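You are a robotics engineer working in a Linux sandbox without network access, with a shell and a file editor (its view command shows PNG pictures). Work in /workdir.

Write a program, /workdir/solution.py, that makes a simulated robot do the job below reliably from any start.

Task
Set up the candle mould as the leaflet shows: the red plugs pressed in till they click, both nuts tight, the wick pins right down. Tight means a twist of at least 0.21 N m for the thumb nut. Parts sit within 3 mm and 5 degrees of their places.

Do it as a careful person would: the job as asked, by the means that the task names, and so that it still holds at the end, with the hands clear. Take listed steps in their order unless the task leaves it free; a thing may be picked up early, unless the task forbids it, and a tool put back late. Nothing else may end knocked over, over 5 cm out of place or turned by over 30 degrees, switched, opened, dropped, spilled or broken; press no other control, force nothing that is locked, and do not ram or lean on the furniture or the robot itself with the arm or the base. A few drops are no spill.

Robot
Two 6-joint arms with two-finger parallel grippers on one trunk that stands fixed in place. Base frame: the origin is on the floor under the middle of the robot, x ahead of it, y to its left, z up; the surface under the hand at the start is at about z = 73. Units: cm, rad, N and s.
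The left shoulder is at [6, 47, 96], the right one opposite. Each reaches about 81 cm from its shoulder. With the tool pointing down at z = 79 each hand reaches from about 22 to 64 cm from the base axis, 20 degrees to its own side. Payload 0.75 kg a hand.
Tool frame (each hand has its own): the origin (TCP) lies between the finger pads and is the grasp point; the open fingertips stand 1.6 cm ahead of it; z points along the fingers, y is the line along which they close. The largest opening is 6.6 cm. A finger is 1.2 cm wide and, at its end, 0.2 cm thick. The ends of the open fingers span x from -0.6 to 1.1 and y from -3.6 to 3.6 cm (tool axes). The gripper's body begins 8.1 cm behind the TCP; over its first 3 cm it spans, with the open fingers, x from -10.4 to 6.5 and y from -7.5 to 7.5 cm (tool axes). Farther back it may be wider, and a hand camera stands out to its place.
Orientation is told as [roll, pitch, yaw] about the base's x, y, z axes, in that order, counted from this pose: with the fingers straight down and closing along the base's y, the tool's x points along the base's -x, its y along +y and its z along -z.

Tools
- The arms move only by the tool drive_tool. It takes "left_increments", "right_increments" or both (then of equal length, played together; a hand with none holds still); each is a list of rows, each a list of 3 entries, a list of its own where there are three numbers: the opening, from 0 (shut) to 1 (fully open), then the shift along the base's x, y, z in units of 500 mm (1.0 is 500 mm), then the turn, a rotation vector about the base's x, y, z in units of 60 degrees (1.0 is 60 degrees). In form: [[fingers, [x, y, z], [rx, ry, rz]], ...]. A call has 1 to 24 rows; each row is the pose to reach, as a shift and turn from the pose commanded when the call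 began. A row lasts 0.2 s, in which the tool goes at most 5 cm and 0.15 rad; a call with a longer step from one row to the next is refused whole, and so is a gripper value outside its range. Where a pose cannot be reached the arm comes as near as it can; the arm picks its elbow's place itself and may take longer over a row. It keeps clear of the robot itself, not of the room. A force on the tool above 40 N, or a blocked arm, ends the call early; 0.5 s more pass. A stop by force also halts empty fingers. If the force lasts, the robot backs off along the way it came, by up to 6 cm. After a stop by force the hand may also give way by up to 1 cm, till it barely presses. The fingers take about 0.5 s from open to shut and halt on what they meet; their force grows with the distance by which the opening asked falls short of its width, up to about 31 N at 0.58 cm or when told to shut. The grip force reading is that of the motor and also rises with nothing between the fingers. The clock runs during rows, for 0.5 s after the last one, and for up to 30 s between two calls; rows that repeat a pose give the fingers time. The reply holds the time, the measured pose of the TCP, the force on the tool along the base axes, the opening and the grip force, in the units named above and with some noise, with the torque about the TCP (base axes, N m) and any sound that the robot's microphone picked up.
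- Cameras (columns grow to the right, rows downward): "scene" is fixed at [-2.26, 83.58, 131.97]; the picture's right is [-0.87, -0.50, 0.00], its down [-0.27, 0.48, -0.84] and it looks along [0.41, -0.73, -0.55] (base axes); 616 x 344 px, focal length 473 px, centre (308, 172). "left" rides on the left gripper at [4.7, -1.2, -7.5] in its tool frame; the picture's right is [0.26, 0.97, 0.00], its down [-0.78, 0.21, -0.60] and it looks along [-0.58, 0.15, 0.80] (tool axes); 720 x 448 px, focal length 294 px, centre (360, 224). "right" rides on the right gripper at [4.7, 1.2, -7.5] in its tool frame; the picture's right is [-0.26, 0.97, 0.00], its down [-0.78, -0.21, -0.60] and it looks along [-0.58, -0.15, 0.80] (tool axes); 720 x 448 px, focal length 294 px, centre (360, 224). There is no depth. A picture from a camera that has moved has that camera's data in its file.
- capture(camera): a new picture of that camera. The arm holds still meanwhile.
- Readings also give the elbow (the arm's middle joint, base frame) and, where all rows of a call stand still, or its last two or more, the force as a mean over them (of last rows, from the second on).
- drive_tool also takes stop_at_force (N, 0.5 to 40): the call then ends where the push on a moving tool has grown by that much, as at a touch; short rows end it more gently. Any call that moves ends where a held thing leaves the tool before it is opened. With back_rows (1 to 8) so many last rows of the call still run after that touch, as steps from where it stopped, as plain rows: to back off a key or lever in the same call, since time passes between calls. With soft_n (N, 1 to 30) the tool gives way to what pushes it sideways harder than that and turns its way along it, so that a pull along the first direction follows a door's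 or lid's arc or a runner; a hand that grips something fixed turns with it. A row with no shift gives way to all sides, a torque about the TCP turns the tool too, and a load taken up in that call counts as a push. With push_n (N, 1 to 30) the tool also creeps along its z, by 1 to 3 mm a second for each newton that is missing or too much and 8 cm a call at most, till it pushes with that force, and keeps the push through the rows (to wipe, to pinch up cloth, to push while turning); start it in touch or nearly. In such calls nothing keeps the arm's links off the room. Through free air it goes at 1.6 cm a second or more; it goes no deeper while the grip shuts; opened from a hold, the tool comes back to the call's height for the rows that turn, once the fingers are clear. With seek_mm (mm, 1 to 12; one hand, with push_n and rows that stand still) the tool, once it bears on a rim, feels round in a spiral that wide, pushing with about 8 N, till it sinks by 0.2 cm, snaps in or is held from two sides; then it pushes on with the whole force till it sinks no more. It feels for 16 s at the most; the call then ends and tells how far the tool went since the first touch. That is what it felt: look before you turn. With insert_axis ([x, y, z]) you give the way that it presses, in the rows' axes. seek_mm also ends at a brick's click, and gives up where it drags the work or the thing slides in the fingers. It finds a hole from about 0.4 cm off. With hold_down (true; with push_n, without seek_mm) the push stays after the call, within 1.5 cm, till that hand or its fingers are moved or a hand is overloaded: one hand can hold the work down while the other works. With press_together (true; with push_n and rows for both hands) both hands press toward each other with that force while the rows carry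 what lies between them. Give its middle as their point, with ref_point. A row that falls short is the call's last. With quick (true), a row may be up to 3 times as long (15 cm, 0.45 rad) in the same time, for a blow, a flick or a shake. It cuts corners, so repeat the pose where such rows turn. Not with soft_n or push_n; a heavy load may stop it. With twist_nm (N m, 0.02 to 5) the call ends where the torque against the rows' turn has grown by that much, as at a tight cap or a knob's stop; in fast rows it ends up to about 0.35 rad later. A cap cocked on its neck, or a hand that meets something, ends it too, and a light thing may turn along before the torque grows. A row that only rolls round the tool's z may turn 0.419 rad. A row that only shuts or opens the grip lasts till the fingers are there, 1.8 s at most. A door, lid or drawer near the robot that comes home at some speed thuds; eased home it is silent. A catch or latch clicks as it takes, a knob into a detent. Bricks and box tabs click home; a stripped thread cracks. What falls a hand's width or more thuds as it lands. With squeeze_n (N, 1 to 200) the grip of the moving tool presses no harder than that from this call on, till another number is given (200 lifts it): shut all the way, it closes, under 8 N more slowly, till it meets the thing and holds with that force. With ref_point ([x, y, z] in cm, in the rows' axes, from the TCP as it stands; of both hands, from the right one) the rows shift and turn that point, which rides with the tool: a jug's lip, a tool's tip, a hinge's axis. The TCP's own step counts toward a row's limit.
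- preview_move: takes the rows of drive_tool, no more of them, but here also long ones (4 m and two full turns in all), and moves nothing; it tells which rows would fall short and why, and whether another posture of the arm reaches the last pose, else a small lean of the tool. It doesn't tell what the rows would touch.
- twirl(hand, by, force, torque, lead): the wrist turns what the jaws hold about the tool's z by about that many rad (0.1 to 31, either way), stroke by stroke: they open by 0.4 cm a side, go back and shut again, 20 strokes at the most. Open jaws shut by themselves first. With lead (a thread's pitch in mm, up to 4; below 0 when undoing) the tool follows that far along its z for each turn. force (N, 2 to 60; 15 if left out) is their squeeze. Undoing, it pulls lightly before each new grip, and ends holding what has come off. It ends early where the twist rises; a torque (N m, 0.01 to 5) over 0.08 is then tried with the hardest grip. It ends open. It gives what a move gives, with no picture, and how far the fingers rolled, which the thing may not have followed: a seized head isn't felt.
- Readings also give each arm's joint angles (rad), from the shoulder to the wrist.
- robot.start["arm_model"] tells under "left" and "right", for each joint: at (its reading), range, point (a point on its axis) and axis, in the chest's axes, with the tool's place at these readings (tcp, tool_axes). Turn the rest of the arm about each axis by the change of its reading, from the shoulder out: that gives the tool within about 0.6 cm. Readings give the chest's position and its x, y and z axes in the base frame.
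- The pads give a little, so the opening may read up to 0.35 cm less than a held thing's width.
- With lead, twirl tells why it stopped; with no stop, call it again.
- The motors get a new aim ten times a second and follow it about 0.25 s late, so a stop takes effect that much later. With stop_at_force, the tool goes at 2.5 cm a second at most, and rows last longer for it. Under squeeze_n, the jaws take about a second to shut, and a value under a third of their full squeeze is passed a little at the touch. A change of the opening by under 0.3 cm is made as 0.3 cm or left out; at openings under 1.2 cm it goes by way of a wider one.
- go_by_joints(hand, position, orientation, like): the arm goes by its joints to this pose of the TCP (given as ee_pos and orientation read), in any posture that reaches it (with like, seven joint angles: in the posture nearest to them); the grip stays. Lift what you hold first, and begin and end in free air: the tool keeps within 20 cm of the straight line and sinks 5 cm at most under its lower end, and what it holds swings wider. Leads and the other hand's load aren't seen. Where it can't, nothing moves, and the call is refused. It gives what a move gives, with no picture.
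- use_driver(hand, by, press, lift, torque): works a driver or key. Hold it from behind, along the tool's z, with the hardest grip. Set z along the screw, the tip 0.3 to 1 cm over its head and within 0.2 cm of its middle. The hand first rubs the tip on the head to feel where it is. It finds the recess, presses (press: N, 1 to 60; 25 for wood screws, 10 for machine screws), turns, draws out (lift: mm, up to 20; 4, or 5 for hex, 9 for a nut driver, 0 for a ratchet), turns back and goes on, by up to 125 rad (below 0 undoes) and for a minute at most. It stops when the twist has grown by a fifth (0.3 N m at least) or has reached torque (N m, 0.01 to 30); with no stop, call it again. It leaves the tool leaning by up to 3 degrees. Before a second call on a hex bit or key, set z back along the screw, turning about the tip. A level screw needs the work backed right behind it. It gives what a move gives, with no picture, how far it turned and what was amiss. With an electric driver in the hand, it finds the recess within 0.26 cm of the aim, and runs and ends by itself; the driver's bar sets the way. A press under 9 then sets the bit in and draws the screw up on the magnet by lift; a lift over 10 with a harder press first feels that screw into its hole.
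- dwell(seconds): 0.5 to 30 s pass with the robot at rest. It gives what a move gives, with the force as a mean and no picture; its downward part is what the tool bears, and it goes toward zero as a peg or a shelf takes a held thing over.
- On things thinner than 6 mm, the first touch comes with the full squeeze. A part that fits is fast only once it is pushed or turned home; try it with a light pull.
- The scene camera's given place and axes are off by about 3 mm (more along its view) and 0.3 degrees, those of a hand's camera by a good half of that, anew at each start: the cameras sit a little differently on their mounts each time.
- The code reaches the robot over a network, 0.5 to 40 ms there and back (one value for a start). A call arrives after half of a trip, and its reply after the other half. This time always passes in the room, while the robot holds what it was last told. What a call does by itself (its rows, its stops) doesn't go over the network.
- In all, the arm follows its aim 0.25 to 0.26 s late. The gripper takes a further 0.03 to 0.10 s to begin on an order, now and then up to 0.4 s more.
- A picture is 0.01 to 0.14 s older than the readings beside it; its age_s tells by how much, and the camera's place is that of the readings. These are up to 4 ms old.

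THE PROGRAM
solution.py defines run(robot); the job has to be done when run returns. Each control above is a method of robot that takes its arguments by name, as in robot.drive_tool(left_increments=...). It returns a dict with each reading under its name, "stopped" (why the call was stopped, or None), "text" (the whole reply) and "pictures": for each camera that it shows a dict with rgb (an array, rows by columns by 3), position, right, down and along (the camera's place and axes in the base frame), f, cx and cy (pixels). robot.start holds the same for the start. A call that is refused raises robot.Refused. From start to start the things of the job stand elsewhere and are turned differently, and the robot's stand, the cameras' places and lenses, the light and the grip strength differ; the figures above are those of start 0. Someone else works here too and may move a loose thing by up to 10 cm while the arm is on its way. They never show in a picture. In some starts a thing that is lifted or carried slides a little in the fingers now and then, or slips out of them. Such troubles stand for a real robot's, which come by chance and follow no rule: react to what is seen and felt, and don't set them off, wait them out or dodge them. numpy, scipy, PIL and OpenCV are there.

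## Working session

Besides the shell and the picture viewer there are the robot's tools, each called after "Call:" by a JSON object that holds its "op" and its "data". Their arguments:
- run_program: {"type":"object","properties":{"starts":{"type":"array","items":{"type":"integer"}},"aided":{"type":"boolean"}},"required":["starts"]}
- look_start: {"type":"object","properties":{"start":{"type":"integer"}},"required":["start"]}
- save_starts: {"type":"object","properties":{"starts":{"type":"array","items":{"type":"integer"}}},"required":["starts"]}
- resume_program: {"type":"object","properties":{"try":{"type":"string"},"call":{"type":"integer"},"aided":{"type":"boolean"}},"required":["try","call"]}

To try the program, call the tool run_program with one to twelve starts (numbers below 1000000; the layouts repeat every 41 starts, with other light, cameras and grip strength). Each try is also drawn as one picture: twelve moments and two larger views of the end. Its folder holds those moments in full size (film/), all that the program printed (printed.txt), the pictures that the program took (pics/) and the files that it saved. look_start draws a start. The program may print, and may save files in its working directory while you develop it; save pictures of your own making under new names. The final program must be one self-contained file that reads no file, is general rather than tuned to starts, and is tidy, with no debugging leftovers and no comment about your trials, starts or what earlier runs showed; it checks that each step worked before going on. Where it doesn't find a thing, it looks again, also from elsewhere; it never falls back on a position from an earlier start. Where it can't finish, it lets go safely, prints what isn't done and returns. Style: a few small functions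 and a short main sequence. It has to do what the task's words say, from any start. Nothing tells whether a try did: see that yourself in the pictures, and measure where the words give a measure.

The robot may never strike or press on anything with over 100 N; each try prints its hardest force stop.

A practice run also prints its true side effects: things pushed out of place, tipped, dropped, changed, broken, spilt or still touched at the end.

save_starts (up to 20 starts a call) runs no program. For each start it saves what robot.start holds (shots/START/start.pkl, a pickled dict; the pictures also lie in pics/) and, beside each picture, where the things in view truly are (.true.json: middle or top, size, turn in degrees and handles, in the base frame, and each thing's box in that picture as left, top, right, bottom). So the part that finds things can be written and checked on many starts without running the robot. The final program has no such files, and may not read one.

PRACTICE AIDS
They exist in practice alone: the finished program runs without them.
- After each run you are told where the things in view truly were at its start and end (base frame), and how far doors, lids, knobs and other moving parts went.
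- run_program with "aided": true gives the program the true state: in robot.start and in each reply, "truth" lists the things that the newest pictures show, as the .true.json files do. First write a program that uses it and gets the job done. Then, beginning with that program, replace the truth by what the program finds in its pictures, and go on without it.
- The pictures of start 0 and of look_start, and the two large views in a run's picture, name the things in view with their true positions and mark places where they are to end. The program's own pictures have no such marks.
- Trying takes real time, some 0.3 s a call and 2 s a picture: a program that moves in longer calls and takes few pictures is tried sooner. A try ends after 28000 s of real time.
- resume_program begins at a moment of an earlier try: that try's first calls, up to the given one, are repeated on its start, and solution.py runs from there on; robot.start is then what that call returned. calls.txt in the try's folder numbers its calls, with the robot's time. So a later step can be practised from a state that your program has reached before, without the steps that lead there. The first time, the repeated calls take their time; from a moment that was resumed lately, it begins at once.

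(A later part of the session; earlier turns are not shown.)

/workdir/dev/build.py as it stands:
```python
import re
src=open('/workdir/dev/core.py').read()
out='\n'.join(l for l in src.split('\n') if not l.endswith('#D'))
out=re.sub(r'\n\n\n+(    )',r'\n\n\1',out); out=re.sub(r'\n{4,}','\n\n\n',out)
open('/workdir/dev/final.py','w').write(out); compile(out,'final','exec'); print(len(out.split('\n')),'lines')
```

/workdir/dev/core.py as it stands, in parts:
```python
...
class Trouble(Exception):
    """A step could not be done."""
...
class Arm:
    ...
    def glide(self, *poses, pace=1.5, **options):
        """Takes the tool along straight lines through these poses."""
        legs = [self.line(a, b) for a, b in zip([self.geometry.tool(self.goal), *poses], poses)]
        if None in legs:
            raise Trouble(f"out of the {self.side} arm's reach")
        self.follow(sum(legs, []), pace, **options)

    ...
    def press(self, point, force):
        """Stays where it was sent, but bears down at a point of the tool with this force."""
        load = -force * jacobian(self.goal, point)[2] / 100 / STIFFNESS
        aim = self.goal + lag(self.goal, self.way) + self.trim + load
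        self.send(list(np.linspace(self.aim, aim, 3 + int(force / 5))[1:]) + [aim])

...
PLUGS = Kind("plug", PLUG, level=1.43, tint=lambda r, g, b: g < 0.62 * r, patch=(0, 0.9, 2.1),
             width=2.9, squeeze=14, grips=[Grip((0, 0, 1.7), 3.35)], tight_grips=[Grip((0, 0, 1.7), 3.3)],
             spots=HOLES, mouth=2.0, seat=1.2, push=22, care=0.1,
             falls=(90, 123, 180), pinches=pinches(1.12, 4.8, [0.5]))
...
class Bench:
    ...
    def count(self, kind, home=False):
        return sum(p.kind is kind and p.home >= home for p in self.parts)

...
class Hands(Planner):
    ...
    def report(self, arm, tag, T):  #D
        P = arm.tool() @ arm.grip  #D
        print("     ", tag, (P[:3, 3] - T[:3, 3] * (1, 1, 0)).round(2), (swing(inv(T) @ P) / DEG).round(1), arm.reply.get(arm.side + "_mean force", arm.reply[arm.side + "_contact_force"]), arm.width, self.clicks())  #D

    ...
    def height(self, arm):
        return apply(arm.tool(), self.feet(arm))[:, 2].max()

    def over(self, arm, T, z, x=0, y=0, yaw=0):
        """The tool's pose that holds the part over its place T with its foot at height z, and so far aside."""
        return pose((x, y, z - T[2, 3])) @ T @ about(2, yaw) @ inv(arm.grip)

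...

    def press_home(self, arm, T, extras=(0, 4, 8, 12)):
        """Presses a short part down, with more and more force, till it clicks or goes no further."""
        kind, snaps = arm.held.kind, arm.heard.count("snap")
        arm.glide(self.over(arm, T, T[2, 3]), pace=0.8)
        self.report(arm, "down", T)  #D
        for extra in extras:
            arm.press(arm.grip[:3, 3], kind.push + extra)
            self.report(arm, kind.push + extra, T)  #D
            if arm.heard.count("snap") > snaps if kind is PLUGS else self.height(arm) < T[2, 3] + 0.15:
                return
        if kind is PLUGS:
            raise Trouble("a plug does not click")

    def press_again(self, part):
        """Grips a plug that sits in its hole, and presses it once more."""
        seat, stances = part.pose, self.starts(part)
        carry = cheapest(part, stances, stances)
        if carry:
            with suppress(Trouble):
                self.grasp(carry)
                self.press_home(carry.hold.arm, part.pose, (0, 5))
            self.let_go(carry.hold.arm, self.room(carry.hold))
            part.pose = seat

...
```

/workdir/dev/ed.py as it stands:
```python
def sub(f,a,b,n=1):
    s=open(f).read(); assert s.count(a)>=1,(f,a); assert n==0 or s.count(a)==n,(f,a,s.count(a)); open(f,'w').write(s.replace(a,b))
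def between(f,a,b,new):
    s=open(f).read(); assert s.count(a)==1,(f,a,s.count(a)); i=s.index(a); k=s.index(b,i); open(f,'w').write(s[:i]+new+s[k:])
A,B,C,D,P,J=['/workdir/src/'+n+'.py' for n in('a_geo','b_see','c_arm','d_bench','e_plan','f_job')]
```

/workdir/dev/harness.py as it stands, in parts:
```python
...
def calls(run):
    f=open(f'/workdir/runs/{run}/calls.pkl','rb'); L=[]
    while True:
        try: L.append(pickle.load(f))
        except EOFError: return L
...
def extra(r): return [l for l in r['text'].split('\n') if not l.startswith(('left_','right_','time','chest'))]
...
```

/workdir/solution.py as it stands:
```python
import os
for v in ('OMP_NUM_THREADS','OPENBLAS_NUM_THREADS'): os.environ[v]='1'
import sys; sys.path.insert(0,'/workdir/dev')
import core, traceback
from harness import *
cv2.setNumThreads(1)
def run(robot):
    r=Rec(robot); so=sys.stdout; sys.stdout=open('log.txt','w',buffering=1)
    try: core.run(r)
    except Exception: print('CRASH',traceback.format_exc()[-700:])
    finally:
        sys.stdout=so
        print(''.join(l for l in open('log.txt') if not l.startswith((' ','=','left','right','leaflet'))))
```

Call:
{"op": "run_program", "data": {"starts": [164,168,169,170,172,178,180,182,192,193,195,197], "aided": true}}

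```text
start 164: the program ran to its end; ended at 1902 s after 811 calls; force stops 1, the hardest at 40 N; side effects: none; picture: runs/040_start164/film.png
truly, at the start (base frame, cm): pouring pan middle [31.5, 11.0, 73.7], turned -97.0 degrees; wick bar middle [44.0, 12.5, 73.6], turned 92.0 degrees; mould tube middle [45.5, -23.8, 77.2], turned 6.0 degrees; wick pin middle [58.2, -9.5, 80.0], turned -90.0 degrees; mould tube middle [49.3, -15.2, 77.2], turned 97.0 degrees; wick pin middle [58.2, -12.9, 80.0], turned -90.0 degrees; mould tube middle [33.0, -19.9, 77.2], turned 145.0 degrees; wick pin middle [58.2, -16.3, 80.0], turned -90.0 degrees; mould tube middle [56.8, 13.0, 77.2], turned -106.0 degrees; wick pin middle [58.2, -19.7, 80.0], turned -90.0 degrees; rubber plug middle [32.9, 40.2, 74.2], turned -1.0 degrees; rubber plug middle [30.2, 31.3, 74.2], turned -100.0 degrees; rubber plug middle [50.0, 32.2, 74.2], turned 154.0 degrees; rubber plug middle [40.4, 33.9, 74.2], turned -95.0 degrees; thumb nut middle [59.5, 41.8, 73.7], turned -148.0 degrees; thumb nut middle [56.2, 29.2, 73.7], turned -164.0 degrees
truly, at the end (base frame, cm): pouring pan middle [50.2, 10.0, 84.8], turned 90.0 degrees; wick bar middle [50.2, 10.0, 86.1], turned 90.0 degrees; mould tube middle [50.2, 7.5, 79.8], turned 14.0 degrees; wick pin middle [50.3, 17.5, 82.1], turned -41.0 degrees; mould tube middle [50.3, 2.5, 79.8], turned 108.0 degrees; wick pin middle [50.1, 7.5, 82.1], turned -36.0 degrees; mould tube middle [50.2, 12.5, 79.8], turned 128.0 degrees; wick pin middle [50.2, 2.5, 82.1], turned -73.0 degrees; mould tube middle [50.3, 17.5, 79.8], turned -154.0 degrees; wick pin middle [50.2, 12.5, 82.1], turned -100.0 degrees; rubber plug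 middle [50.2, 17.5, 75.4], turned -3.0 degrees; rubber plug middle [50.2, 12.5, 75.4], turned -93.0 degrees; rubber plug middle [50.2, 2.5, 75.4], turned 113.0 degrees; rubber plug middle [50.2, 7.5, 75.4], turned -60.0 degrees; thumb nut middle [50.2, 21.8, 87.4], turned 126.0 degrees; thumb nut middle [50.2, -1.8, 87.4], turned 114.0 degrees
Trying again, since a plug is not where it was.
The candle mould is set up.

start 168: the program ran to its end; ended at 1677 s after 728 calls; force stops 1, the hardest at 40 N; side effects: none; picture: runs/040_start168/film.png
truly, at the start (base frame, cm): pouring pan middle [30.9, 4.9, 73.7], turned 89.0 degrees; wick bar middle [41.4, 7.8, 73.6], turned -101.0 degrees; mould tube middle [55.7, 0.9, 77.2], turned 143.0 degrees; wick pin middle [58.2, -14.5, 80.0], turned -90.0 degrees; mould tube middle [43.9, -12.7, 77.2], turned 150.0 degrees; wick pin middle [58.2, -17.9, 80.0], turned -90.0 degrees; mould tube middle [37.3, -32.7, 77.2], turned 179.0 degrees; wick pin middle [58.2, -21.3, 80.0], turned -90.0 degrees; mould tube middle [56.7, -7.0, 77.2], turned -157.0 degrees; wick pin middle [58.2, -24.7, 80.0], turned -90.0 degrees; rubber plug middle [32.5, 38.0, 74.2], turned 30.0 degrees; rubber plug middle [35.1, 25.1, 74.2], turned 171.0 degrees; rubber plug middle [34.8, 31.1, 74.2], turned -92.0 degrees; rubber plug middle [45.3, 28.9, 74.2], turned -101.0 degrees; thumb nut middle [51.9, 26.3, 73.7], turned 85.0 degrees; thumb nut middle [55.4, 20.5, 73.7], turned 144.0 degrees
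truly, at the end (base frame, cm): pouring pan middle [50.3, 5.1, 84.8], turned 90.0 degrees; wick bar middle [50.2, 5.0, 86.1], turned 90.0 degrees; mould tube middle [50.2, 7.5, 79.8], turned 161.0 degrees; wick pin middle [50.3, 2.6, 82.1], turned -25.0 degrees; mould tube middle [50.2, 12.5, 79.8], turned 110.0 degrees; wick pin middle [50.2, -2.4, 82.1], turned -49.0 degrees; mould tube middle [50.2, -2.5, 79.8], turned -124.0 degrees; wick pin middle [50.2, 7.5, 82.1], turned -102.0 degrees; mould tube middle [50.3, 2.6, 79.8], turned 169.0 degrees; wick pin middle [50.2, 12.5, 82.1], turned -96.0 degrees; rubber plug middle [50.2, 12.5, 75.4], turned 35.0 degrees; rubber plug middle [50.2, 2.5, 75.4], turned 140.0 degrees; rubber plug middle [50.2, 7.5, 75.4], turned -117.0 degrees; rubber plug middle [50.2, -2.5, 75.4], turned -180.0 degrees; thumb nut middle [50.2, 16.8, 87.4], turned 19.0 degrees; tea packet middle [33.7, -44.0, 73.9], turned -90.0 degrees
The candle mould is set up.

start 169: the program ran to its end; ended at 1759 s after 760 calls; force stops 0; side effects: none; picture: runs/040_start169/film.png
truly, at the start (base frame, cm): pouring pan middle [34.1, 0.0, 73.7], turned -91.0 degrees; wick bar middle [40.2, 0.0, 73.6], turned -90.0 degrees; mould tube middle [39.6, -29.7, 77.2], turned 164.0 degrees; wick pin middle [58.2, -19.5, 80.0], turned -90.0 degrees; mould tube middle [43.1, -23.3, 77.2], turned -105.0 degrees; wick pin middle [58.2, -22.9, 80.0], turned -90.0 degrees; mould tube middle [44.7, -3.2, 77.2], turned -14.0 degrees; wick pin middle [58.2, -26.3, 80.0], turned -90.0 degrees; mould tube middle [56.2, -9.1, 77.2], turned -79.0 degrees; wick pin middle [58.2, -29.7, 80.0], turned -90.0 degrees; rubber plug middle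 [32.7, 28.5, 74.2], turned -3.0 degrees; rubber plug middle [32.4, 19.3, 74.2], turned -73.0 degrees; rubber plug middle [43.5, 27.4, 74.2], turned 127.0 degrees; rubber plug middle [42.7, 19.0, 74.2], turned 178.0 degrees; thumb nut middle [56.4, 24.4, 73.7], turned 29.0 degrees; thumb nut middle [56.7, 3.3, 73.7], turned -117.0 degrees
truly, at the end (base frame, cm): pouring pan middle [50.2, 0.0, 84.8], turned -90.0 degrees; wick bar middle [50.1, 0.0, 86.1], turned -90.0 degrees; mould tube middle [50.1, -7.5, 79.8], turned -146.0 degrees; wick pin middle [50.2, 2.5, 82.1], turned -33.0 degrees; mould tube middle [50.2, 7.4, 79.8], turned -39.0 degrees; wick pin middle [50.2, -2.5, 82.1], turned -34.0 degrees; mould tube middle [50.2, -2.5, 79.8], turned -18.0 degrees; wick pin middle [50.2, -7.5, 82.1], turned -47.0 degrees; mould tube middle [50.2, 2.5, 79.8], turned -177.0 degrees; wick pin middle [50.2, 7.6, 82.1], turned -96.0 degrees; rubber plug middle [50.2, 7.5, 75.4], turned 80.0 degrees; rubber plug middle [50.2, 2.5, 75.4], turned -111.0 degrees; rubber plug middle [50.2, -2.5, 75.4], turned 56.0 degrees; rubber plug middle [50.2, -7.5, 75.4], turned 150.0 degrees; thumb nut middle [50.2, 11.8, 87.4], turned -48.0 degrees; thumb nut middle [50.2, -11.8, 87.4], turned 83.0 degrees
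The candle mould is set up.

start 170: the program ran to its end; ended at 1493 s after 687 calls; force stops 0; side effects: none; picture: runs/040_start170/film.png
truly, at the start (base frame, cm): pouring pan middle [24.7, -12.2, 73.7], turned -89.0 degrees; wick bar middle [31.3, -13.0, 73.6], turned -85.0 degrees; mould tube middle [35.3, -37.4, 77.2], turned -131.0 degrees; wick pin middle [53.2, -29.5, 80.0], turned -90.0 degrees; mould tube middle [47.2, -40.4, 77.2], turned -156.0 degrees; wick pin middle [53.2, -32.9, 80.0], turned -90.0 degrees; mould tube middle [52.3, -20.1, 77.2], turned -142.0 degrees; wick pin middle [53.3, -36.3, 80.0], turned -90.0 degrees; mould tube middle [59.9, -40.3, 77.2], turned 52.0 degrees; wick pin middle [53.3, -39.7, 80.0], turned -90.0 degrees; rubber plug middle [26.6, 17.0, 74.2], turned -23.0 degrees; rubber plug middle [25.7, 6.3, 74.2], turned -156.0 degrees; rubber plug middle [34.7, 20.6, 74.2], turned -118.0 degrees; rubber plug middle [40.4, 11.2, 74.2], turned -61.0 degrees; thumb nut middle [42.5, 19.1, 73.7], turned -73.0 degrees; thumb nut middle [50.8, 15.7, 73.7], turned 142.0 degrees
truly, at the end (base frame, cm): pouring pan middle [45.3, -9.9, 84.8], turned 90.0 degrees; wick bar middle [45.2, -9.9, 86.1], turned 90.0 degrees; mould tube middle [45.2, -7.4, 79.8], turned -79.0 degrees; wick pin middle [45.3, -2.4, 82.1], turned -27.0 degrees; mould tube middle [45.2, -17.5, 79.8], turned -92.0 degrees; wick pin middle [45.3, -7.3, 82.1], turned -24.0 degrees; mould tube middle [45.2, -2.4, 79.8], turned -135.0 degrees; wick pin middle [45.3, -12.5, 82.1], turned -61.0 degrees; mould tube middle [45.2, -12.5, 79.8], turned 99.0 degrees; rubber plug middle [45.2, -12.5, 75.4], turned -100.0 degrees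; rubber plug middle [45.2, -7.5, 75.4], turned -156.0 degrees; rubber plug middle [45.2, -17.5, 75.4], turned -116.0 degrees; thumb nut middle [45.2, 1.8, 87.4], turned -147.0 degrees; thumb nut middle [45.2, -21.8, 87.4], turned 32.0 degrees; tea packet middle [28.7, -59.0, 73.9], turned -90.0 degrees; beeswax tealight middle [37.7, -59.5, 73.8], turned -90.0 degrees
The candle mould is set up.

start 172: the program ran to its end; ended at 1498 s after 649 calls; force stops 1, the hardest at 40 N; side effects: none; picture: runs/040_start172/film.png
truly, at the start (base frame, cm): pouring pan middle [26.5, -4.0, 73.7], turned -90.0 degrees; wick bar middle [34.2, -3.9, 73.6], turned -96.0 degrees; mould tube middle [41.9, -33.5, 77.2], turned 156.0 degrees; wick pin middle [53.2, -19.5, 80.0], turned -90.0 degrees; mould tube middle [35.3, -27.8, 77.2], turned 163.0 degrees; wick pin middle [53.2, -22.9, 80.0], turned -90.0 degrees; mould tube middle [50.8, -3.0, 77.2], turned -13.0 degrees; wick pin middle [53.2, -26.3, 80.0], turned -90.0 degrees; mould tube middle [46.1, -25.7, 77.2], turned 57.0 degrees; wick pin middle [53.2, -29.7, 80.0], turned -90.0 degrees; rubber plug middle [30.1, 29.0, 74.2], turned -11.0 degrees; rubber plug middle [24.0, 20.2, 74.2], turned -89.0 degrees; rubber plug middle [50.3, 21.5, 74.2], turned -73.0 degrees; rubber plug middle [31.5, 19.4, 74.2], turned -20.0 degrees; thumb nut middle [49.2, 30.0, 73.7], turned -65.0 degrees; thumb nut middle [50.4, 6.2, 73.7], turned -111.0 degrees
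truly, at the end (base frame, cm): pouring pan middle [45.1, 0.1, 84.8], turned -90.0 degrees; wick bar middle [45.2, 0.0, 86.1], turned -90.0 degrees; mould tube middle [45.2, -7.5, 79.8], turned -155.0 degrees; wick pin middle [45.2, 7.6, 82.1], turned -29.0 degrees; mould tube middle [45.2, -2.5, 79.8], turned -179.0 degrees; wick pin middle [45.1, 2.6, 82.1], turned -29.0 degrees; mould tube middle [45.2, 2.5, 79.8], turned 20.0 degrees; wick pin middle [45.2, -2.4, 82.1], turned -30.0 degrees; mould tube middle [45.2, 7.5, 79.8], turned 47.0 degrees; rubber plug middle [45.2, 2.5, 75.4], turned -23.0 degrees; rubber plug middle [45.2, 7.5, 75.4], turned 58.0 degrees; rubber plug middle [45.2, -7.5, 75.4], turned -63.0 degrees; rubber plug middle [45.2, -2.5, 75.4], turned -6.0 degrees; thumb nut middle [45.2, 11.8, 87.4], turned -155.0 degrees; tea packet middle [28.7, -49.0, 73.9], turned -90.0 degrees; beeswax tealight middle [37.7, -49.5, 73.8], turned -90.0 degrees
The candle mould is set up.

start 178: the program ran to its end; ended at 1562 s after 691 calls; force stops 0; side effects: none; picture: runs/040_start178/film.png
truly, at the start (base frame, cm): pouring pan middle [37.5, -1.3, 73.7], turned -80.0 degrees; wick bar middle [40.6, -31.5, 73.6], turned -89.0 degrees; mould tube middle [55.8, -16.9, 77.2], turned 18.0 degrees; wick pin middle [58.2, -24.5, 80.0], turned -90.0 degrees; mould tube middle [31.1, -25.6, 77.2], turned 83.0 degrees; wick pin middle [58.2, -27.9, 80.0], turned -90.0 degrees; mould tube middle [46.2, -35.8, 77.2], turned 3.0 degrees; wick pin middle [58.2, -31.3, 80.0], turned -90.0 degrees; mould tube middle [33.6, -33.2, 77.2], turned -2.0 degrees; wick pin middle [58.2, -34.7, 80.0], turned -90.0 degrees; rubber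 plug middle [36.4, 24.2, 74.2], turned -166.0 degrees; rubber plug middle [36.7, 17.8, 74.2], turned -86.0 degrees; rubber plug middle [43.2, 23.6, 74.2], turned -157.0 degrees; rubber plug middle [56.3, 12.0, 74.2], turned -64.0 degrees; thumb nut middle [50.5, 22.3, 73.7], turned 104.0 degrees; thumb nut middle [58.0, -2.3, 73.7], turned 154.0 degrees
truly, at the end (base frame, cm): pouring pan middle [50.1, -5.0, 84.8], turned -90.0 degrees; wick bar middle [50.2, -5.0, 86.1], turned 90.0 degrees; mould tube middle [50.2, -12.5, 79.8], turned 52.0 degrees; wick pin middle [50.3, 2.5, 82.1], turned -53.0 degrees; mould tube middle [50.2, -2.5, 79.8], turned 115.0 degrees; wick pin middle [50.1, -2.5, 82.1], turned -43.0 degrees; mould tube middle [50.2, -7.5, 79.8], turned 64.0 degrees; wick pin middle [50.2, -7.5, 82.1], turned -28.0 degrees; mould tube middle [50.2, 2.4, 79.8], turned 55.0 degrees; wick pin middle [50.2, -12.5, 82.1], turned -52.0 degrees; rubber plug middle [50.2, -12.5, 75.4], turned -173.0 degrees; rubber plug middle [50.2, -2.5, 75.4], turned -147.0 degrees; rubber plug middle [50.2, -7.5, 75.4], turned -51.0 degrees; thumb nut middle [50.2, 6.8, 87.4], turned 25.0 degrees; thumb nut middle [50.2, -16.8, 87.4], turned 125.0 degrees; tea packet middle [33.7, -54.0, 73.9], turned -90.0 degrees
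Trying again, since a plug is not where it was.
The candle mould is set up.

start 180: the program ran to its end; ended at 1697 s after 792 calls; force stops 0; side effects: none; picture: runs/040_start180/film.png
truly, at the start (base frame, cm): pouring pan middle [31.3, -25.3, 73.7], turned -86.0 degrees; wick bar middle [40.8, -12.2, 73.6], turned -87.0 degrees; mould tube middle [49.9, -57.5, 77.2], turned -15.0 degrees; wick pin middle [58.2, -34.5, 80.0], turned -90.0 degrees; mould tube middle [38.0, -51.4, 77.2], turned 7.0 degrees; wick pin middle [58.2, -37.9, 80.0], turned -90.0 degrees; mould tube middle [57.0, -23.6, 77.2], turned 119.0 degrees; wick pin middle [58.2, -41.3, 80.0], turned -90.0 degrees; mould tube middle [43.7, -36.9, 77.2], turned 129.0 degrees; wick pin middle [58.2, -44.7, 80.0], turned -90.0 degrees; rubber plug middle [35.8, 13.1, 74.2], turned -74.0 degrees; rubber plug middle [33.6, 0.0, 74.2], turned -109.0 degrees; rubber plug middle [44.9, 13.0, 74.2], turned 69.0 degrees; rubber plug middle [45.0, 6.6, 74.2], turned -92.0 degrees; thumb nut middle [58.5, 12.0, 73.7], turned -128.0 degrees; thumb nut middle [53.7, 6.1, 73.7], turned -163.0 degrees
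truly, at the end (base frame, cm): pouring pan middle [50.2, -15.0, 84.8], turned 90.0 degrees; wick bar middle [50.3, -15.0, 86.1], turned -90.0 degrees; mould tube middle [50.3, -22.5, 79.8], turned 75.0 degrees; wick pin middle [50.3, -7.5, 82.1], turned -38.0 degrees; mould tube middle [50.2, -17.5, 79.8], turned 84.0 degrees; wick pin middle [50.2, -12.6, 82.1], turned -39.0 degrees; mould tube middle [50.2, -7.5, 79.8], turned -175.0 degrees; wick pin middle [50.2, -17.5, 82.1], turned -63.0 degrees; mould tube middle [50.2, -12.5, 79.8], turned 176.0 degrees; wick pin middle [50.3, -22.6, 82.1], turned -65.0 degrees; rubber plug middle [50.2, -7.5, 75.4], turned -94.0 degrees; rubber plug middle [50.2, -17.5, 75.4], turned -134.0 degrees; rubber plug middle [50.2, -12.5, 75.4], turned 5.0 degrees; rubber plug middle [50.2, -22.5, 75.4], turned -168.0 degrees; thumb nut middle [50.2, -3.2, 87.4], turned 52.0 degrees; thumb nut middle [50.2, -26.8, 87.4], turned 84.0 degrees
Trying again, since stopped in row 14 (left hand): the held thing left the tool; the commanded pose is now the measured one.
The candle mould is set up.

start 182: the program ran to its end; ended at 1928 s after 858 calls; force stops 0; side effects: none; picture: runs/040_start182/film.png
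truly, at the start (base frame, cm): pouring pan middle [35.8, 1.9, 73.7], turned -90.0 degrees; wick bar middle [61.5, 17.9, 73.6], turned 96.0 degrees; mould tube middle [54.9, -43.2, 77.2], turned -169.0 degrees; wick pin middle [63.2, -19.5, 80.0], turned -90.0 degrees; mould tube middle [48.4, -10.3, 77.2], turned 12.0 degrees; wick pin middle [63.2, -22.9, 80.0], turned -90.0 degrees; mould tube middle [45.1, -4.5, 77.2], turned 163.0 degrees; wick pin middle [63.2, -26.3, 80.0], turned -90.0 degrees; mould tube middle [44.8, -28.9, 77.2], turned 143.0 degrees; wick pin middle [63.2, -29.7, 80.0], turned -90.0 degrees; rubber plug middle [37.6, 27.4, 74.2], turned -110.0 degrees; rubber plug middle [41.7, 20.2, 74.2], turned -85.0 degrees; rubber plug middle [52.8, 30.4, 74.2], turned -116.0 degrees; rubber plug middle [48.3, 9.6, 74.2], turned 159.0 degrees; thumb nut middle [53.2, 21.7, 73.7], turned 176.0 degrees; thumb nut middle [48.1, 17.8, 73.7], turned 173.0 degrees
truly, at the end (base frame, cm): pouring pan middle [55.2, 0.0, 84.8], turned -90.0 degrees; wick bar middle [55.2, 0.0, 86.1], turned 90.0 degrees; mould tube middle [55.2, -7.6, 79.8], turned 10.0 degrees; wick pin middle [55.1, 2.6, 82.1], turned -34.0 degrees; mould tube middle [55.2, -2.5, 79.8], turned -22.0 degrees; wick pin middle [55.3, -2.4, 82.1], turned -35.0 degrees; mould tube middle [55.2, 2.4, 79.8], turned 176.0 degrees; wick pin middle [55.2, -7.5, 82.1], turned -71.0 degrees; mould tube middle [55.2, 7.5, 79.8], turned 166.0 degrees; wick pin middle [55.2, 7.6, 82.1], turned -107.0 degrees; rubber plug middle [55.2, 2.5, 75.4], turned -58.0 degrees; rubber plug middle [55.2, -2.5, 75.4], turned -25.0 degrees; rubber plug middle [55.2, 7.5, 75.4], turned -36.0 degrees; rubber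 plug middle [55.2, -7.5, 75.4], turned 96.0 degrees; thumb nut middle [55.2, 11.8, 87.4], turned 113.0 degrees; thumb nut middle [55.2, -11.8, 87.4], turned 13.0 degrees
Trying again, since stopped in row 10 (right hand): the held thing left the tool; the commanded pose is now the measured one.
Trying again, since stopped in row 5 (right hand): the held thing left the tool; the commanded pose is now the measured one.
The candle mould is set up.

start 192: the program ran to its end; ended at 1623 s after 728 calls; force stops 0; side effects: none; picture: runs/040_start192/film.png
truly, at the start (base frame, cm): pouring pan middle [33.4, -11.4, 73.7], turned -86.0 degrees; wick bar middle [41.7, -2.7, 73.6], turned -85.0 degrees; mould tube middle [45.7, -34.8, 77.2], turned 155.0 degrees; wick pin middle [58.2, -19.5, 80.0], turned -90.0 degrees; mould tube middle [56.5, -9.1, 77.2], turned 78.0 degrees; wick pin middle [58.2, -22.9, 80.0], turned -90.0 degrees; mould tube middle [51.9, -40.8, 77.2], turned -4.0 degrees; wick pin middle [58.2, -26.3, 80.0], turned -90.0 degrees; mould tube middle [42.7, -27.7, 77.2], turned 55.0 degrees; wick pin middle [58.2, -29.7, 80.0], turned -90.0 degrees; rubber plug middle [31.5, 25.6, 74.2], turned -86.0 degrees; rubber plug middle [30.6, 18.4, 74.2], turned 12.0 degrees; rubber plug middle [45.4, 28.7, 74.2], turned 137.0 degrees; rubber plug middle [40.0, 21.2, 74.2], turned 111.0 degrees; thumb nut middle [54.2, 29.4, 73.7], turned -23.0 degrees; thumb nut middle [51.9, 21.1, 73.7], turned 24.0 degrees
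truly, at the end (base frame, cm): pouring pan middle [50.2, 0.1, 84.8], turned -90.0 degrees; wick bar middle [50.2, 0.0, 86.1], turned -90.0 degrees; mould tube middle [50.2, -2.5, 79.8], turned -177.0 degrees; wick pin middle [50.2, 7.5, 82.1], turned -30.0 degrees; mould tube middle [50.2, 7.5, 79.8], turned 56.0 degrees; wick pin middle [50.2, 2.5, 82.1], turned -30.0 degrees; mould tube middle [50.2, -7.5, 79.8], turned 67.0 degrees; wick pin middle [50.3, -2.4, 82.1], turned -31.0 degrees; mould tube middle [50.2, 2.4, 79.8], turned 124.0 degrees; wick pin middle [50.3, -7.5, 82.1], turned -66.0 degrees; rubber plug middle [50.2, -2.5, 75.4], turned -67.0 degrees; rubber plug middle [50.2, 7.5, 75.4], turned 94.0 degrees; rubber plug middle [50.2, 2.5, 75.4], turned 155.0 degrees; rubber plug middle [50.2, -7.5, 75.4], turned 114.0 degrees; thumb nut middle [50.2, 11.8, 87.4], turned -123.0 degrees; thumb nut middle [50.2, -11.8, 87.4], turned -75.0 degrees
Trying again, since out of the right arm's reach.
The candle mould is set up.

start 193: the program ran to its end; ended at 1507 s after 678 calls; force stops 0; side effects: none; picture: runs/040_start193/film.png
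truly, at the start (base frame, cm): pouring pan middle [21.2, 2.6, 73.7], turned -92.0 degrees; wick bar middle [31.4, 4.5, 73.6], turned -100.0 degrees; mould tube middle [30.0, -25.0, 77.2], turned -146.0 degrees; wick pin middle [48.2, -14.5, 80.0], turned -90.0 degrees; mould tube middle [33.2, -17.7, 77.2], turned 144.0 degrees; wick pin middle [48.2, -17.9, 80.0], turned -90.0 degrees; mould tube middle [47.0, 7.1, 77.2], turned -57.0 degrees; wick pin middle [48.2, -21.3, 80.0], turned -90.0 degrees; mould tube middle [40.4, -19.5, 77.2], turned -36.0 degrees; wick pin middle [48.2, -24.7, 80.0], turned -90.0 degrees; rubber plug middle [20.4, 30.8, 74.2], turned 61.0 degrees; rubber plug middle [20.4, 20.8, 74.2], turned 103.0 degrees; rubber plug middle [39.5, 33.1, 74.2], turned -39.0 degrees; rubber plug middle [28.6, 25.9, 74.2], turned -64.0 degrees; thumb nut middle [47.2, 33.4, 73.7], turned 115.0 degrees; thumb nut middle [41.2, 26.3, 73.7], turned 76.0 degrees
truly, at the end (base frame, cm): pouring pan middle [40.2, 5.1, 84.8], turned -90.0 degrees; wick bar middle [40.2, 4.9, 86.1], turned -90.0 degrees; mould tube middle [40.2, -2.5, 79.8], turned -112.0 degrees; wick pin middle [40.2, 12.5, 82.1], turned -57.0 degrees; mould tube middle [40.2, 7.5, 79.8], turned 155.0 degrees; wick pin middle [40.1, 7.5, 82.1], turned -29.0 degrees; mould tube middle [40.3, 12.5, 79.8], turned -94.0 degrees; wick pin middle [40.2, 2.5, 82.1], turned -29.0 degrees; mould tube middle [40.2, 2.5, 79.8], turned -7.0 degrees; wick pin middle [40.2, -2.5, 82.1], turned -53.0 degrees; rubber plug middle [40.2, 12.5, 75.4], turned -127.0 degrees; rubber plug middle [40.2, 7.5, 75.4], turned -102.0 degrees; rubber plug middle [40.2, 2.5, 75.4], turned -68.0 degrees; rubber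 plug middle [40.2, -2.5, 75.4], turned -100.0 degrees; thumb nut middle [40.2, 16.8, 87.4], turned 25.0 degrees; thumb nut middle [40.2, -6.8, 87.4], turned 11.0 degrees
Trying again, since a bar is not where it was.
The candle mould is set up.

start 195: the program ran to its end; ended at 1792 s after 803 calls; force stops 0; side effects: none; picture: runs/040_start195/film.png
truly, at the start (base frame, cm): pouring pan middle [36.6, -10.1, 73.7], turned -91.0 degrees; wick bar middle [44.4, -4.3, 73.6], turned -84.0 degrees; mould tube middle [55.8, -33.0, 77.2], turned 74.0 degrees; wick pin middle [63.2, -29.5, 80.0], turned -90.0 degrees; mould tube middle [56.4, -49.0, 77.2], turned 116.0 degrees; wick pin middle [63.2, -32.9, 80.0], turned -90.0 degrees; mould tube middle [41.5, -37.5, 77.2], turned 83.0 degrees; wick pin middle [63.2, -36.3, 80.0], turned -90.0 degrees; mould tube middle [73.1, -39.4, 77.2], turned 140.0 degrees; wick pin middle [63.2, -39.7, 80.0], turned -90.0 degrees; rubber plug middle [37.0, 17.6, 74.2], turned -53.0 degrees; rubber plug middle [36.5, 9.7, 74.2], turned 15.0 degrees; rubber plug middle [45.8, 14.2, 74.2], turned -91.0 degrees; rubber plug middle [52.2, 7.2, 74.2], turned 78.0 degrees; thumb nut middle [67.9, 17.6, 73.7], turned 179.0 degrees; thumb nut middle [58.1, 10.9, 73.7], turned 9.0 degrees
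truly, at the end (base frame, cm): pouring pan middle [55.2, -10.0, 84.8], turned 90.0 degrees; wick bar middle [55.2, -10.1, 86.1], turned -90.0 degrees; mould tube middle [55.2, -2.5, 79.8], turned 100.0 degrees; wick pin middle [55.3, -2.5, 82.1], turned -29.0 degrees; mould tube middle [55.3, -12.5, 79.8], turned 165.0 degrees; wick pin middle [55.3, -7.5, 82.1], turned -41.0 degrees; mould tube middle [55.2, -7.6, 79.8], turned 119.0 degrees; wick pin middle [55.1, -12.6, 82.1], turned -42.0 degrees; mould tube middle [55.2, -17.5, 79.8], turned -171.0 degrees; wick pin middle [55.3, -17.5, 82.1], turned -67.0 degrees; rubber plug middle [55.2, -17.5, 75.4], turned -135.0 degrees; rubber plug middle [55.2, -12.5, 75.4], turned -47.0 degrees; rubber plug middle [55.2, -2.5, 75.4], turned -123.0 degrees; rubber plug middle [55.2, -7.5, 75.4], turned 34.0 degrees; thumb nut middle [55.2, 1.8, 87.4], turned 46.0 degrees; thumb nut middle [55.2, -21.8, 87.4], turned -109.0 degrees
The candle mould is set up.

start 197: the program ran to its end; ended at 1652 s after 720 calls; force stops 0; side effects: none; picture: runs/040_start197/film.png
truly, at the start (base frame, cm): pouring pan middle [32.8, -5.3, 73.7], turned -96.0 degrees; wick bar middle [44.3, -2.6, 73.6], turned 85.0 degrees; mould tube middle [55.9, -3.6, 77.2], turned 106.0 degrees; wick pin middle [58.2, -24.5, 80.0], turned -90.0 degrees; mould tube middle [31.0, -31.0, 77.2], turned 111.0 degrees; wick pin middle [58.2, -27.9, 80.0], turned -90.0 degrees; mould tube middle [44.5, -24.6, 77.2], turned -15.0 degrees; wick pin middle [58.2, -31.3, 80.0], turned -90.0 degrees; mould tube middle [38.0, -25.7, 77.2], turned -98.0 degrees; wick pin middle [58.2, -34.7, 80.0], turned -90.0 degrees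; rubber plug middle [33.1, 20.7, 74.2], turned -94.0 degrees; rubber plug middle [34.7, 13.9, 74.2], turned 40.0 degrees; rubber plug middle [42.0, 21.0, 74.2], turned -100.0 degrees; rubber plug middle [49.6, 20.5, 74.2], turned -98.0 degrees; thumb nut middle [56.6, 16.0, 73.7], turned -101.0 degrees; thumb nut middle [47.0, 14.7, 73.7], turned -114.0 degrees
truly, at the end (base frame, cm): pouring pan middle [50.2, -5.0, 84.8], turned -90.0 degrees; wick bar middle [50.2, -4.9, 86.1], turned -90.0 degrees; mould tube middle [50.2, -12.5, 79.8], turned 91.0 degrees; wick pin middle [50.3, 2.7, 82.1], turned -53.0 degrees; mould tube middle [50.2, -7.6, 79.8], turned 131.0 degrees; wick pin middle [50.2, -2.5, 82.1], turned -30.0 degrees; mould tube middle [50.2, 2.4, 79.8], turned 52.0 degrees; wick pin middle [50.2, -7.5, 82.1], turned -28.0 degrees; mould tube middle [50.3, -2.5, 79.8], turned -87.0 degrees; wick pin middle [50.2, -12.5, 82.1], turned -52.0 degrees; rubber plug middle [50.2, 2.5, 75.4], turned -39.0 degrees; rubber plug middle [50.2, -12.5, 75.4], turned -35.0 degrees; rubber plug middle [50.2, -2.5, 75.4], turned -87.0 degrees; rubber plug middle [50.2, -7.5, 75.4], turned -114.0 degrees; thumb nut middle [50.2, -16.8, 87.4], turned 176.0 degrees; thumb nut middle [50.2, 6.8, 87.4], turned 130.0 degrees
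Trying again, since a nut is not where it was.
The candle mould is set up.
```

```bash
cd /workdir/dev; cp final.py ../solution.py; for s in 164 168 172; do echo == $s; grep -n -B7 -A4 STOP ../runs/040_start$s/log.txt | cut -c1-260; done; echo; grep -n -B9 -A8 "out of the right" ../runs/040_start192/log.txt | cut -c1-240; grep -c STOP ../runs/0[23]*/log.txt | grep -v ':0' | wc -l
```

```text
== 164
54-    in hand [0.2 0.2 1.1] [ 0.3 -0.2 -0. ] [0.85, 0.87] 50 base [(0.8, 56)] [-0.1  0.1 -0.1] 
55-         true-est [ 1.  -0.3 -1.4] -62.0 1
56-       settle [1.2, 1.2, 0.4]
57-      probe [ 0.01 -0.01  1.45] [ 0.  -0.3  0.3] [-2.1, 1.0, 4.2] 2.8 1
58-      down [-0.01  0.01  1.46] [ 0.  -0.2  0.3] [-1.0, 1.3, 0.9] 2.8 1
59-      22 [-0.04 -0.01  1.21] [-0.1 -0.1  0.1] [-0.3, -0.7, 21.0] 2.77 1
60-      26 [-0.02 -0.03  1.11] [-0.1  0.2  0.1] [-1.1, 1.6, 26.7] 2.77 2
61:    STOP ["left joints allow a turn about the tool's z of: [2.967, -2.967]", 'stops so far: 1, the hardest at 40 N', 'stopped in row 2 (left hand): the force on the tool passed its limit at 40 N (the readings are from after the stop); the commanded pose is 
62-    check plug [-0.4 -0.2  0.5] [ 0.1  0.3 -0. ] 0.8 0.83 52 error 0.06         true-est [0. 0. 0.] -60.0 0
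63-  pick plug [-20.   21.3   0.1] left tilt 0 0 hd -34 to [0.  2.5 1.2] hd -27 cost 0.4 t 286.2 call 122
64-    located [ 0.02  0.   -0.03] 0.88 74
65-       settle [1.6, 0.5]
== 168
73-    width 2.46 12.5 off [-0.12 -0.07  0.03]
74-    in hand [-0.5  0.2  1.1] [ 0.1 -0.1  0. ] [0.87, 0.87] 48 base [(0.77, 47)] [-0.1 -0.   0.1] 
75-         true-est [ 0.7 -0.4 -1.9] -117.0 0
76-       settle [0.6]
77-      probe [ 0.02 -0.04  1.47] [ 0.2 -0.1 -0.2] [-1.2, 0.6, 5.3] 2.84 2
78-      down [-0.   -0.06  1.47] [ 0.  -0.1 -0.1] [-1.4, 0.9, 2.8] 2.84 2
79-      22 [0.   0.05 1.31] [ 0.  0. -0.] [-2.3, 2.2, 23.5] 2.84 3
80:    STOP ["left joints allow a turn about the tool's z of: [2.793, -3.316]", 'stops so far: 1, the hardest at 40 N', 'stopped in row 2 (left hand): the force on the tool passed its limit at 40 N (the readings are from after the stop); the commanded pose is 
81-    check plug [-0.1 -0.3  0.6] [ 0.1  0.2 -0. ] 0.83 0.82 57 error 0.06         true-est [0. 0. 0.] -117.0 0
82-  pick plug [-17.7  33.    0.1] left tilt 35 0 hd 5 to [0.  7.5 1.2] hd 10 cost 1.1 t 375.5 call 160
83-    located [-0.03  0.01 -0.02] 0.94 66
84-       settle [0.7]
== 172
64-    width 2.49 10.7 off [-0.09 -0.01  0.09]
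65-    in hand [0.5 0.2 0.2] [-0.2  0.   0. ] [0.84, 0.84] 46 base [(0.81, 50)] [0. 0. 0.] 
66-         true-est [ 0.2  0.4 -0.3] -23.0 0
67-       settle [0.4]
68-      probe [ 0.07 -0.12  1.32] [-0.1 -0.4  0. ] [-0.2, -0.2, 8.1] 2.82 2
69-      down [-0.02 -0.    1.39] [-0.1 -0.  -0.1] [-0.9, 0.2, 0.5] 2.82 2
70-      22 [ 0.05 -0.05  1.09] [-0.1 -0.1  0. ] [0.1, 0.0, 20.6] 2.85 3
71:    STOP ["left joints allow a turn about the tool's z of: [2.967, -2.967]", 'stops so far: 1, the hardest at 40 N', 'stopped in row 2 (left hand): the force on the tool passed its limit at 40 N (the readings are from after the stop); the commanded pose is 
72-    check plug [-0.2 -0.3  0.6] [-0.   0.3 -0. ] 0.84 0.89 56 error 0.07         true-est [0. 0. 0.] -23.0 0
73-  pick plug [-21.3  20.2   0. ] left tilt 35 0 hd -129 to [0.  7.5 1.2] hd 15 cost 1.6 t 333.5 call 145
74-    located [-0.01  0.04  0.03] 0.73 66
75-       settle [0.8]

69-         true-est [ 0.7  1.1 -0.8] -21.0 0
70-       settle [0.6]
71-      probe [0.3  0.29 2.08] [ 0.1 -1.  -0.2] [-3.2, -5.6, 4.3] 2.77 3
72-    in hand [-1.9  0.2  1.8] [ 0.3  2.8 -0. ] [0.81, 0.9] 53 base [(0.58, 36)] [0. 0. 0.] 
73-         true-est [ 1.6  1.2 -2.7] -21.0 8
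74-       settle [1.6, 1.2, 0.5]
75-      probe [0.29 0.3  2.22] [ 0.2 -1.2 -0.3] [-3.3, -4.1, 5.3] 2.77 3
76-    in hand [-4.3  0.3 -1.2] [ 1.  15.2 -0.1] [0.43, 0.79] 53 base [(0.52, 35)] [ 0.  0. -0.] SLID
77-         true-est [ 0.9  1.2 -1. ] -22.0 16
78:Trying again, since out of the right arm's reach.
79-    in hand [0.2 0.2 0. ] [ 0.6 -0.2  0. ] [0.79, 0.82] 53 base [(0.0, 0)] [0. 0. 0.] 
80-         true-est [ 0.5  0.9 -1. ] 8.0 20
81-       settle [0.5]
82-  found plug [-19.73  17.74   0.  ] [-0. -0.  1.] 0.86 235
83-    check plug [ 0.  -1.5  0.7] [ 0.1 -0.  -0. ] 0.38 0.33 75 error 0.08         true-est [  0. -50.   0.] 155.0 0
84-  pick plug [-19.7  17.7   0. ] left tilt 35 0 hd -62 to [0.  7.5 1.2] hd 18 cost 1.5 t 405.6 call 176
85-    located [-0.01 -0.02  0.04] 0.86 67
86-       settle [1.7, 1.6]
36
```

```bash
cd /workdir/dev; python - <<'EOF'
from harness import *
for s in (164,168,172):
    L=calls(f'040_start{s}')
    for n,(name,k,r) in enumerate(L):
        if 'passed its limit' in r.get('text',''):
            for m in range(n-2,n+5):
                name,k,r=L[m]; side='left' if 'left_ee_pos' in r else 'right'
                inc=[b for a,b in k.items() if a.endswith('increments')]
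                print(m,name,[(round(x[0]*6.6,2),np.round(np.array(x[1])*50,2).tolist()) for x in inc[0]][:4] if inc else '',r.get(side+'_ee_pos'),r.get(side+'_contact_force'),r.get(side+'_grip_width'),r.get(side+'_finger_force'),r.get('time_s'))
            print(extra(L[n][2]))
EOF
sed -n 55,82p ../runs/040_start192/log.txt | cut -c1-200
```

```text
116 drive_tool [(0.0, [-0.28, 0.26, -0.79]), (0.0, [-0.57, 0.52, -1.57]), (0.0, [-0.87, 0.8, -2.35]), (0.0, [-1.17, 1.08, -3.11])] [49.73, 6.89, 77.44] [-0.3, -0.7, 21.0] 2.77 15.0 279.6
117 drive_tool [(0.0, [-0.05, 0.05, -0.12]), (0.0, [-0.1, 0.09, -0.23]), (0.0, [-0.15, 0.14, -0.35]), (0.0, [-0.2, 0.19, -0.46])] [49.76, 6.86, 77.34] [-1.1, 1.6, 26.7] 2.77 15.2 281.7
118 drive_tool [(4.75, [1.13, -1.04, 2.67]), (4.75, [2.16, -1.99, 5.43]), (4.75, [2.16, -1.99, 5.43])] [49.42, 6.55, 77.37] [-1.6, 1.5, 4.3] 4.31 0.0 282.5
119 go_by_joints  [49.67, 6.75, 77.41] [1.3, -0.5, -0.6] 3.5 0.0 283.3
120 drive_tool [(4.75, [0.0, 0.0, 0.0])] [49.72, 6.74, 77.44] [1.7, -1.5, -0.4] 4.7 0.0 284.2
121 drive_tool [(4.75, [0.19, 0.39, 1.09]), (4.75, [-0.05, 0.63, 2.02]), (4.75, [-0.34, 0.89, 2.99]), (4.75, [-0.63, 1.17, 4.0])] [48.5, 7.9, 82.1] [2.4, -2.8, -1.8] 4.7 0.1 286.2
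122 capture  None None None None None
["left joints allow a turn about the tool's z of: [2.967, -2.967]", 'stops so far: 1, the hardest at 40 N', 'stopped in row 2 (left hand): the force on the tool passed its limit at 40 N (the readings are from after the stop); the commanded pose is now the measured one']
155 drive_tool [(0.0, [0.15, -0.14, 0.52]), (0.0, [0.22, -0.21, 0.78]), (0.0, [0.22, -0.21, 0.78])] [50.37, 7.63, 77.28] [-1.4, 0.9, 2.8] 2.84 16.0 370.2
156 drive_tool [(0.0, [-0.24, 0.22, -0.75]), (0.0, [-0.49, 0.44, -1.49]), (0.0, [-0.75, 0.66, -2.22]), (0.0, [-1.02, 0.9, -2.95])] [50.38, 7.74, 77.12] [-2.3, 2.2, 23.5] 2.84 15.8 372.2
157 drive_tool [(4.75, [0.82, -0.72, 2.17]), (4.75, [1.57, -1.38, 4.39]), (4.75, [1.57, -1.38, 4.39])] [50.31, 7.98, 76.5] [-0.9, -0.1, 3.4] 4.72 0.0 373.0
158 go_by_joints  [50.3, 8.04, 76.54] [-0.4, -0.5, -0.6] 4.72 0.0 373.8
159 drive_tool [(4.75, [-0.09, 0.16, 1.23]), (4.75, [-0.25, 0.35, 2.47]), (4.75, [-0.41, 0.55, 3.79]), (4.75, [-0.56, 0.74, 5.0])] [49.7, 8.52, 81.29] [4.0, -2.8, -0.3] 4.72 0.0 375.5
160 capture  None None None None None
161 drive_tool [(3.35, [0.09, -0.34, 2.32]), (3.35, [-0.05, -0.22, 6.51]), (3.35, [-0.13, 0.55, 8.33]), (3.35, [-0.29, 1.49, 8.73])] [39.59, 29.0, 93.99] [2.4, -1.0, 0.0] 3.52 0.1 381.9
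["left joints allow a turn about the tool's z of: [2.793, -3.316]", 'stops so far: 1, the hardest at 40 N', 'stopped in row 2 (left hand): the force on the tool passed its limit at 40 N (the readings are from after the stop); the commanded pose is now the measured one']
140 drive_tool [(0.0, [0.13, -0.16, 0.52]), (0.0, [0.19, -0.24, 0.78]), (0.0, [0.19, -0.24, 0.78])] [45.15, 2.26, 77.52] [-0.9, 0.2, 0.5] 2.82 14.5 328.2
141 drive_tool [(0.0, [-0.23, 0.25, -0.76]), (0.0, [-0.46, 0.51, -1.51]), (0.0, [-0.69, 0.77, -2.26]), (0.0, [-0.94, 1.05, -3.0])] [45.21, 2.22, 77.22] [0.1, 0.0, 20.6] 2.85 14.1 330.2
142 drive_tool [(4.75, [0.75, -0.84, 2.21]), (4.75, [1.45, -1.61, 4.47]), (4.75, [1.45, -1.61, 4.47])] [44.95, 2.42, 76.62] [0.7, 0.5, 5.1] 4.74 0.0 331.0
143 go_by_joints  [44.94, 2.43, 76.63] [-0.4, 0.6, 0.7] 4.74 0.1 331.7
144 drive_tool [(4.75, [-0.1, 0.12, 1.21]), (4.75, [-0.26, 0.31, 2.44]), (4.75, [-0.43, 0.51, 3.77]), (4.75, [-0.58, 0.7, 4.97])] [44.37, 3.09, 81.47] [2.9, -3.3, -0.6] 4.74 0.2 333.5
145 capture  None None None None None
146 drive_tool [(3.35, [0.13, -0.17, 2.55]), (3.35, [0.02, -0.02, 6.81]), (3.35, [-0.08, 0.1, 10.16]), (3.35, [-0.1, 0.49, 12.24])] [28.85, 20.95, 93.71] [2.1, -0.6, -0.4] 3.24 0.0 340.0
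["left joints allow a turn about the tool's z of: [2.967, -2.967]", 'stops so far: 1, the hardest at 40 N', 'stopped in row 2 (left hand): the force on the tool passed its limit at 40 N (the readings are from after the stop); the commanded pose is now the measured one']
       settle [1.7, 1.4]
    width 2.43 12.7 off [0.08 0.03 0.14]
    in hand [0.9 0.1 1.1] [-0.1  0.4 -0. ] [0.88, 0.89] 47 base [(0.79, 63)] [-0.1 -0.1 -0.1] 
         true-est [ 0.   0.3 -0.6] 153.0 0
       settle [3.2, 2.1, 1.1]
      probe [ 0.01 -0.05  1.41] [-0.  -0.2 -0.2] [0.2, 2.1, 3.5] 2.77 2
      down [-0.01 -0.02  1.43] [ 0.1 -0.2 -0.2] [-1.7, 1.6, -0.5] 2.77 2
      22 [ 0.01 -0.03  1.21] [-0.1 -0.1 -0. ] [-1.4, 2.8, 21.2] 2.77 3
    check plug [-0.4 -0.2  0.2] [0.  0.4 0. ] 0.91 0.89 51 error 0.03         true-est [0. 0. 0.] 155.0 0
  pick plug [-19.7  18.4   0. ] right tilt 35 0 hd 82 to [0.  7.5 1.2] hd 51 cost 1.0 t 181.4 call 136
    located [-0.05 -0.01 -0.03] 0.92 66
       settle [0.5]
    width 2.39 13.1 off [0.25 0.   0.27]
    in hand [-0.8  0.1  0.3] [ 0.2  0.9 -0. ] [0.88, 0.8] 51 base [(0.68, 37)] [0.2 0.1 0.3] 
         true-est [ 0.7  1.1 -0.8] -21.0 0
       settle [0.6]
      probe [0.3  0.29 2.08] [ 0.1 -1.  -0.2] [-3.2, -5.6, 4.3] 2.77 3
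    in hand [-1.9  0.2  1.8] [ 0.3  2.8 -0. ] [0.81, 0.9] 53 base [(0.58, 36)] [0. 0. 0.] 
         true-est [ 1.6  1.2 -2.7] -21.0 8
       settle [1.6, 1.2, 0.5]
      probe [0.29 0.3  2.22] [ 0.2 -1.2 -0.3] [-3.3, -4.1, 5.3] 2.77 3
    in hand [-4.3  0.3 -1.2] [ 1.  15.2 -0.1] [0.43, 0.79] 53 base [(0.52, 35)] [ 0.  0. -0.] SLID
         true-est [ 0.9  1.2 -1. ] -22.0 16
Trying again, since out of the right arm's reach.
    in hand [0.2 0.2 0. ] [ 0.6 -0.2  0. ] [0.79, 0.82] 53 base [(0.0, 0)] [0. 0. 0.] 
         true-est [ 0.5  0.9 -1. ] 8.0 20
       settle [0.5]
  found plug [-19.73  17.74   0.  ] [-0. -0.  1.] 0.86 235
```

```bash
cd /workdir/dev; python - <<'EOF'
from ed import *
between(J,'    def press_home(self','    def press_again(','''    def press_home(self, arm, T, extras=(0, 4, 8, 12)):
        """Presses a short part down, with more and more force, till it clicks or goes no further; then eases off."""
        kind, snaps = arm.held.kind, arm.heard.count("snap")
        arm.glide(self.over(arm, T, T[2, 3]), pace=0.8)
        self.report(arm, "down", T)  #D
        for extra in extras:
            arm.press(arm.grip[:3, 3], kind.push + extra)
            self.report(arm, kind.push + extra, T)  #D
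            if arm.heard.count("snap") > snaps if kind is PLUGS else self.height(arm) < T[2, 3] + 0.15:
                break
        if kind is PLUGS:
            arm.press(arm.grip[:3, 3], 4)
            self.report(arm, "eased", T)  #D
            if arm.heard.count("snap") == snaps:
                raise Trouble("a plug does not click")

''')
EOF
bash mk.sh; python build.py; python lint.py; timeout 500 python dryrun.py 4 2>&1 | tail -5; grep -n -A16 "def press(" core.py | head -12
```

```text
1930 lines
once: ['__post_init__']
low_route long 34
toward long 29
long lines []
['    def open(self, width):', '            print(f"Trying again, since {trouble}.")', '        print("The candle mould is set up.")', '        print(f"Not done: {trouble}. Still to be put in place: {\', \'.join(left) or \'nothing\'}.")']
    check pin [0. 0. 0.] [0. 0. 0.] 0.9 0.9 0.9 100 error 0.0
    check pin [0. 0. 0.] [0. 0. 0.] 0.9 0.9 0.9 100 error 0.0
    check pin [0. 0. 0.] [0. 0. 0.] 0.9 0.9 0.9 100 error 0.0
== pin
The candle mould is set up.
679:    def press(self, point, force):
680-        """Stays where it was sent, but bears down at a point of the tool with this force."""
681-        load = -force * jacobian(self.goal, point)[2] / 100 / STIFFNESS
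682-        aim = self.goal + lag(self.goal, self.way) + self.trim + load
683-        self.send(list(np.linspace(self.aim, aim, 3 + int(force / 5))[1:]) + [aim])
684-
685-    def open(self, width):
686-        self.opening = min(width, FULL_WIDTH)
687-        self.send([self.aim])
688-
689-    def close(self, force):
690-        self.opening = 0
```

```bash
cd /workdir/dev; cp core.py core_041.py; cp final.py ../solution.py; grep -c '#D' ../solution.py
```

```text
0
```

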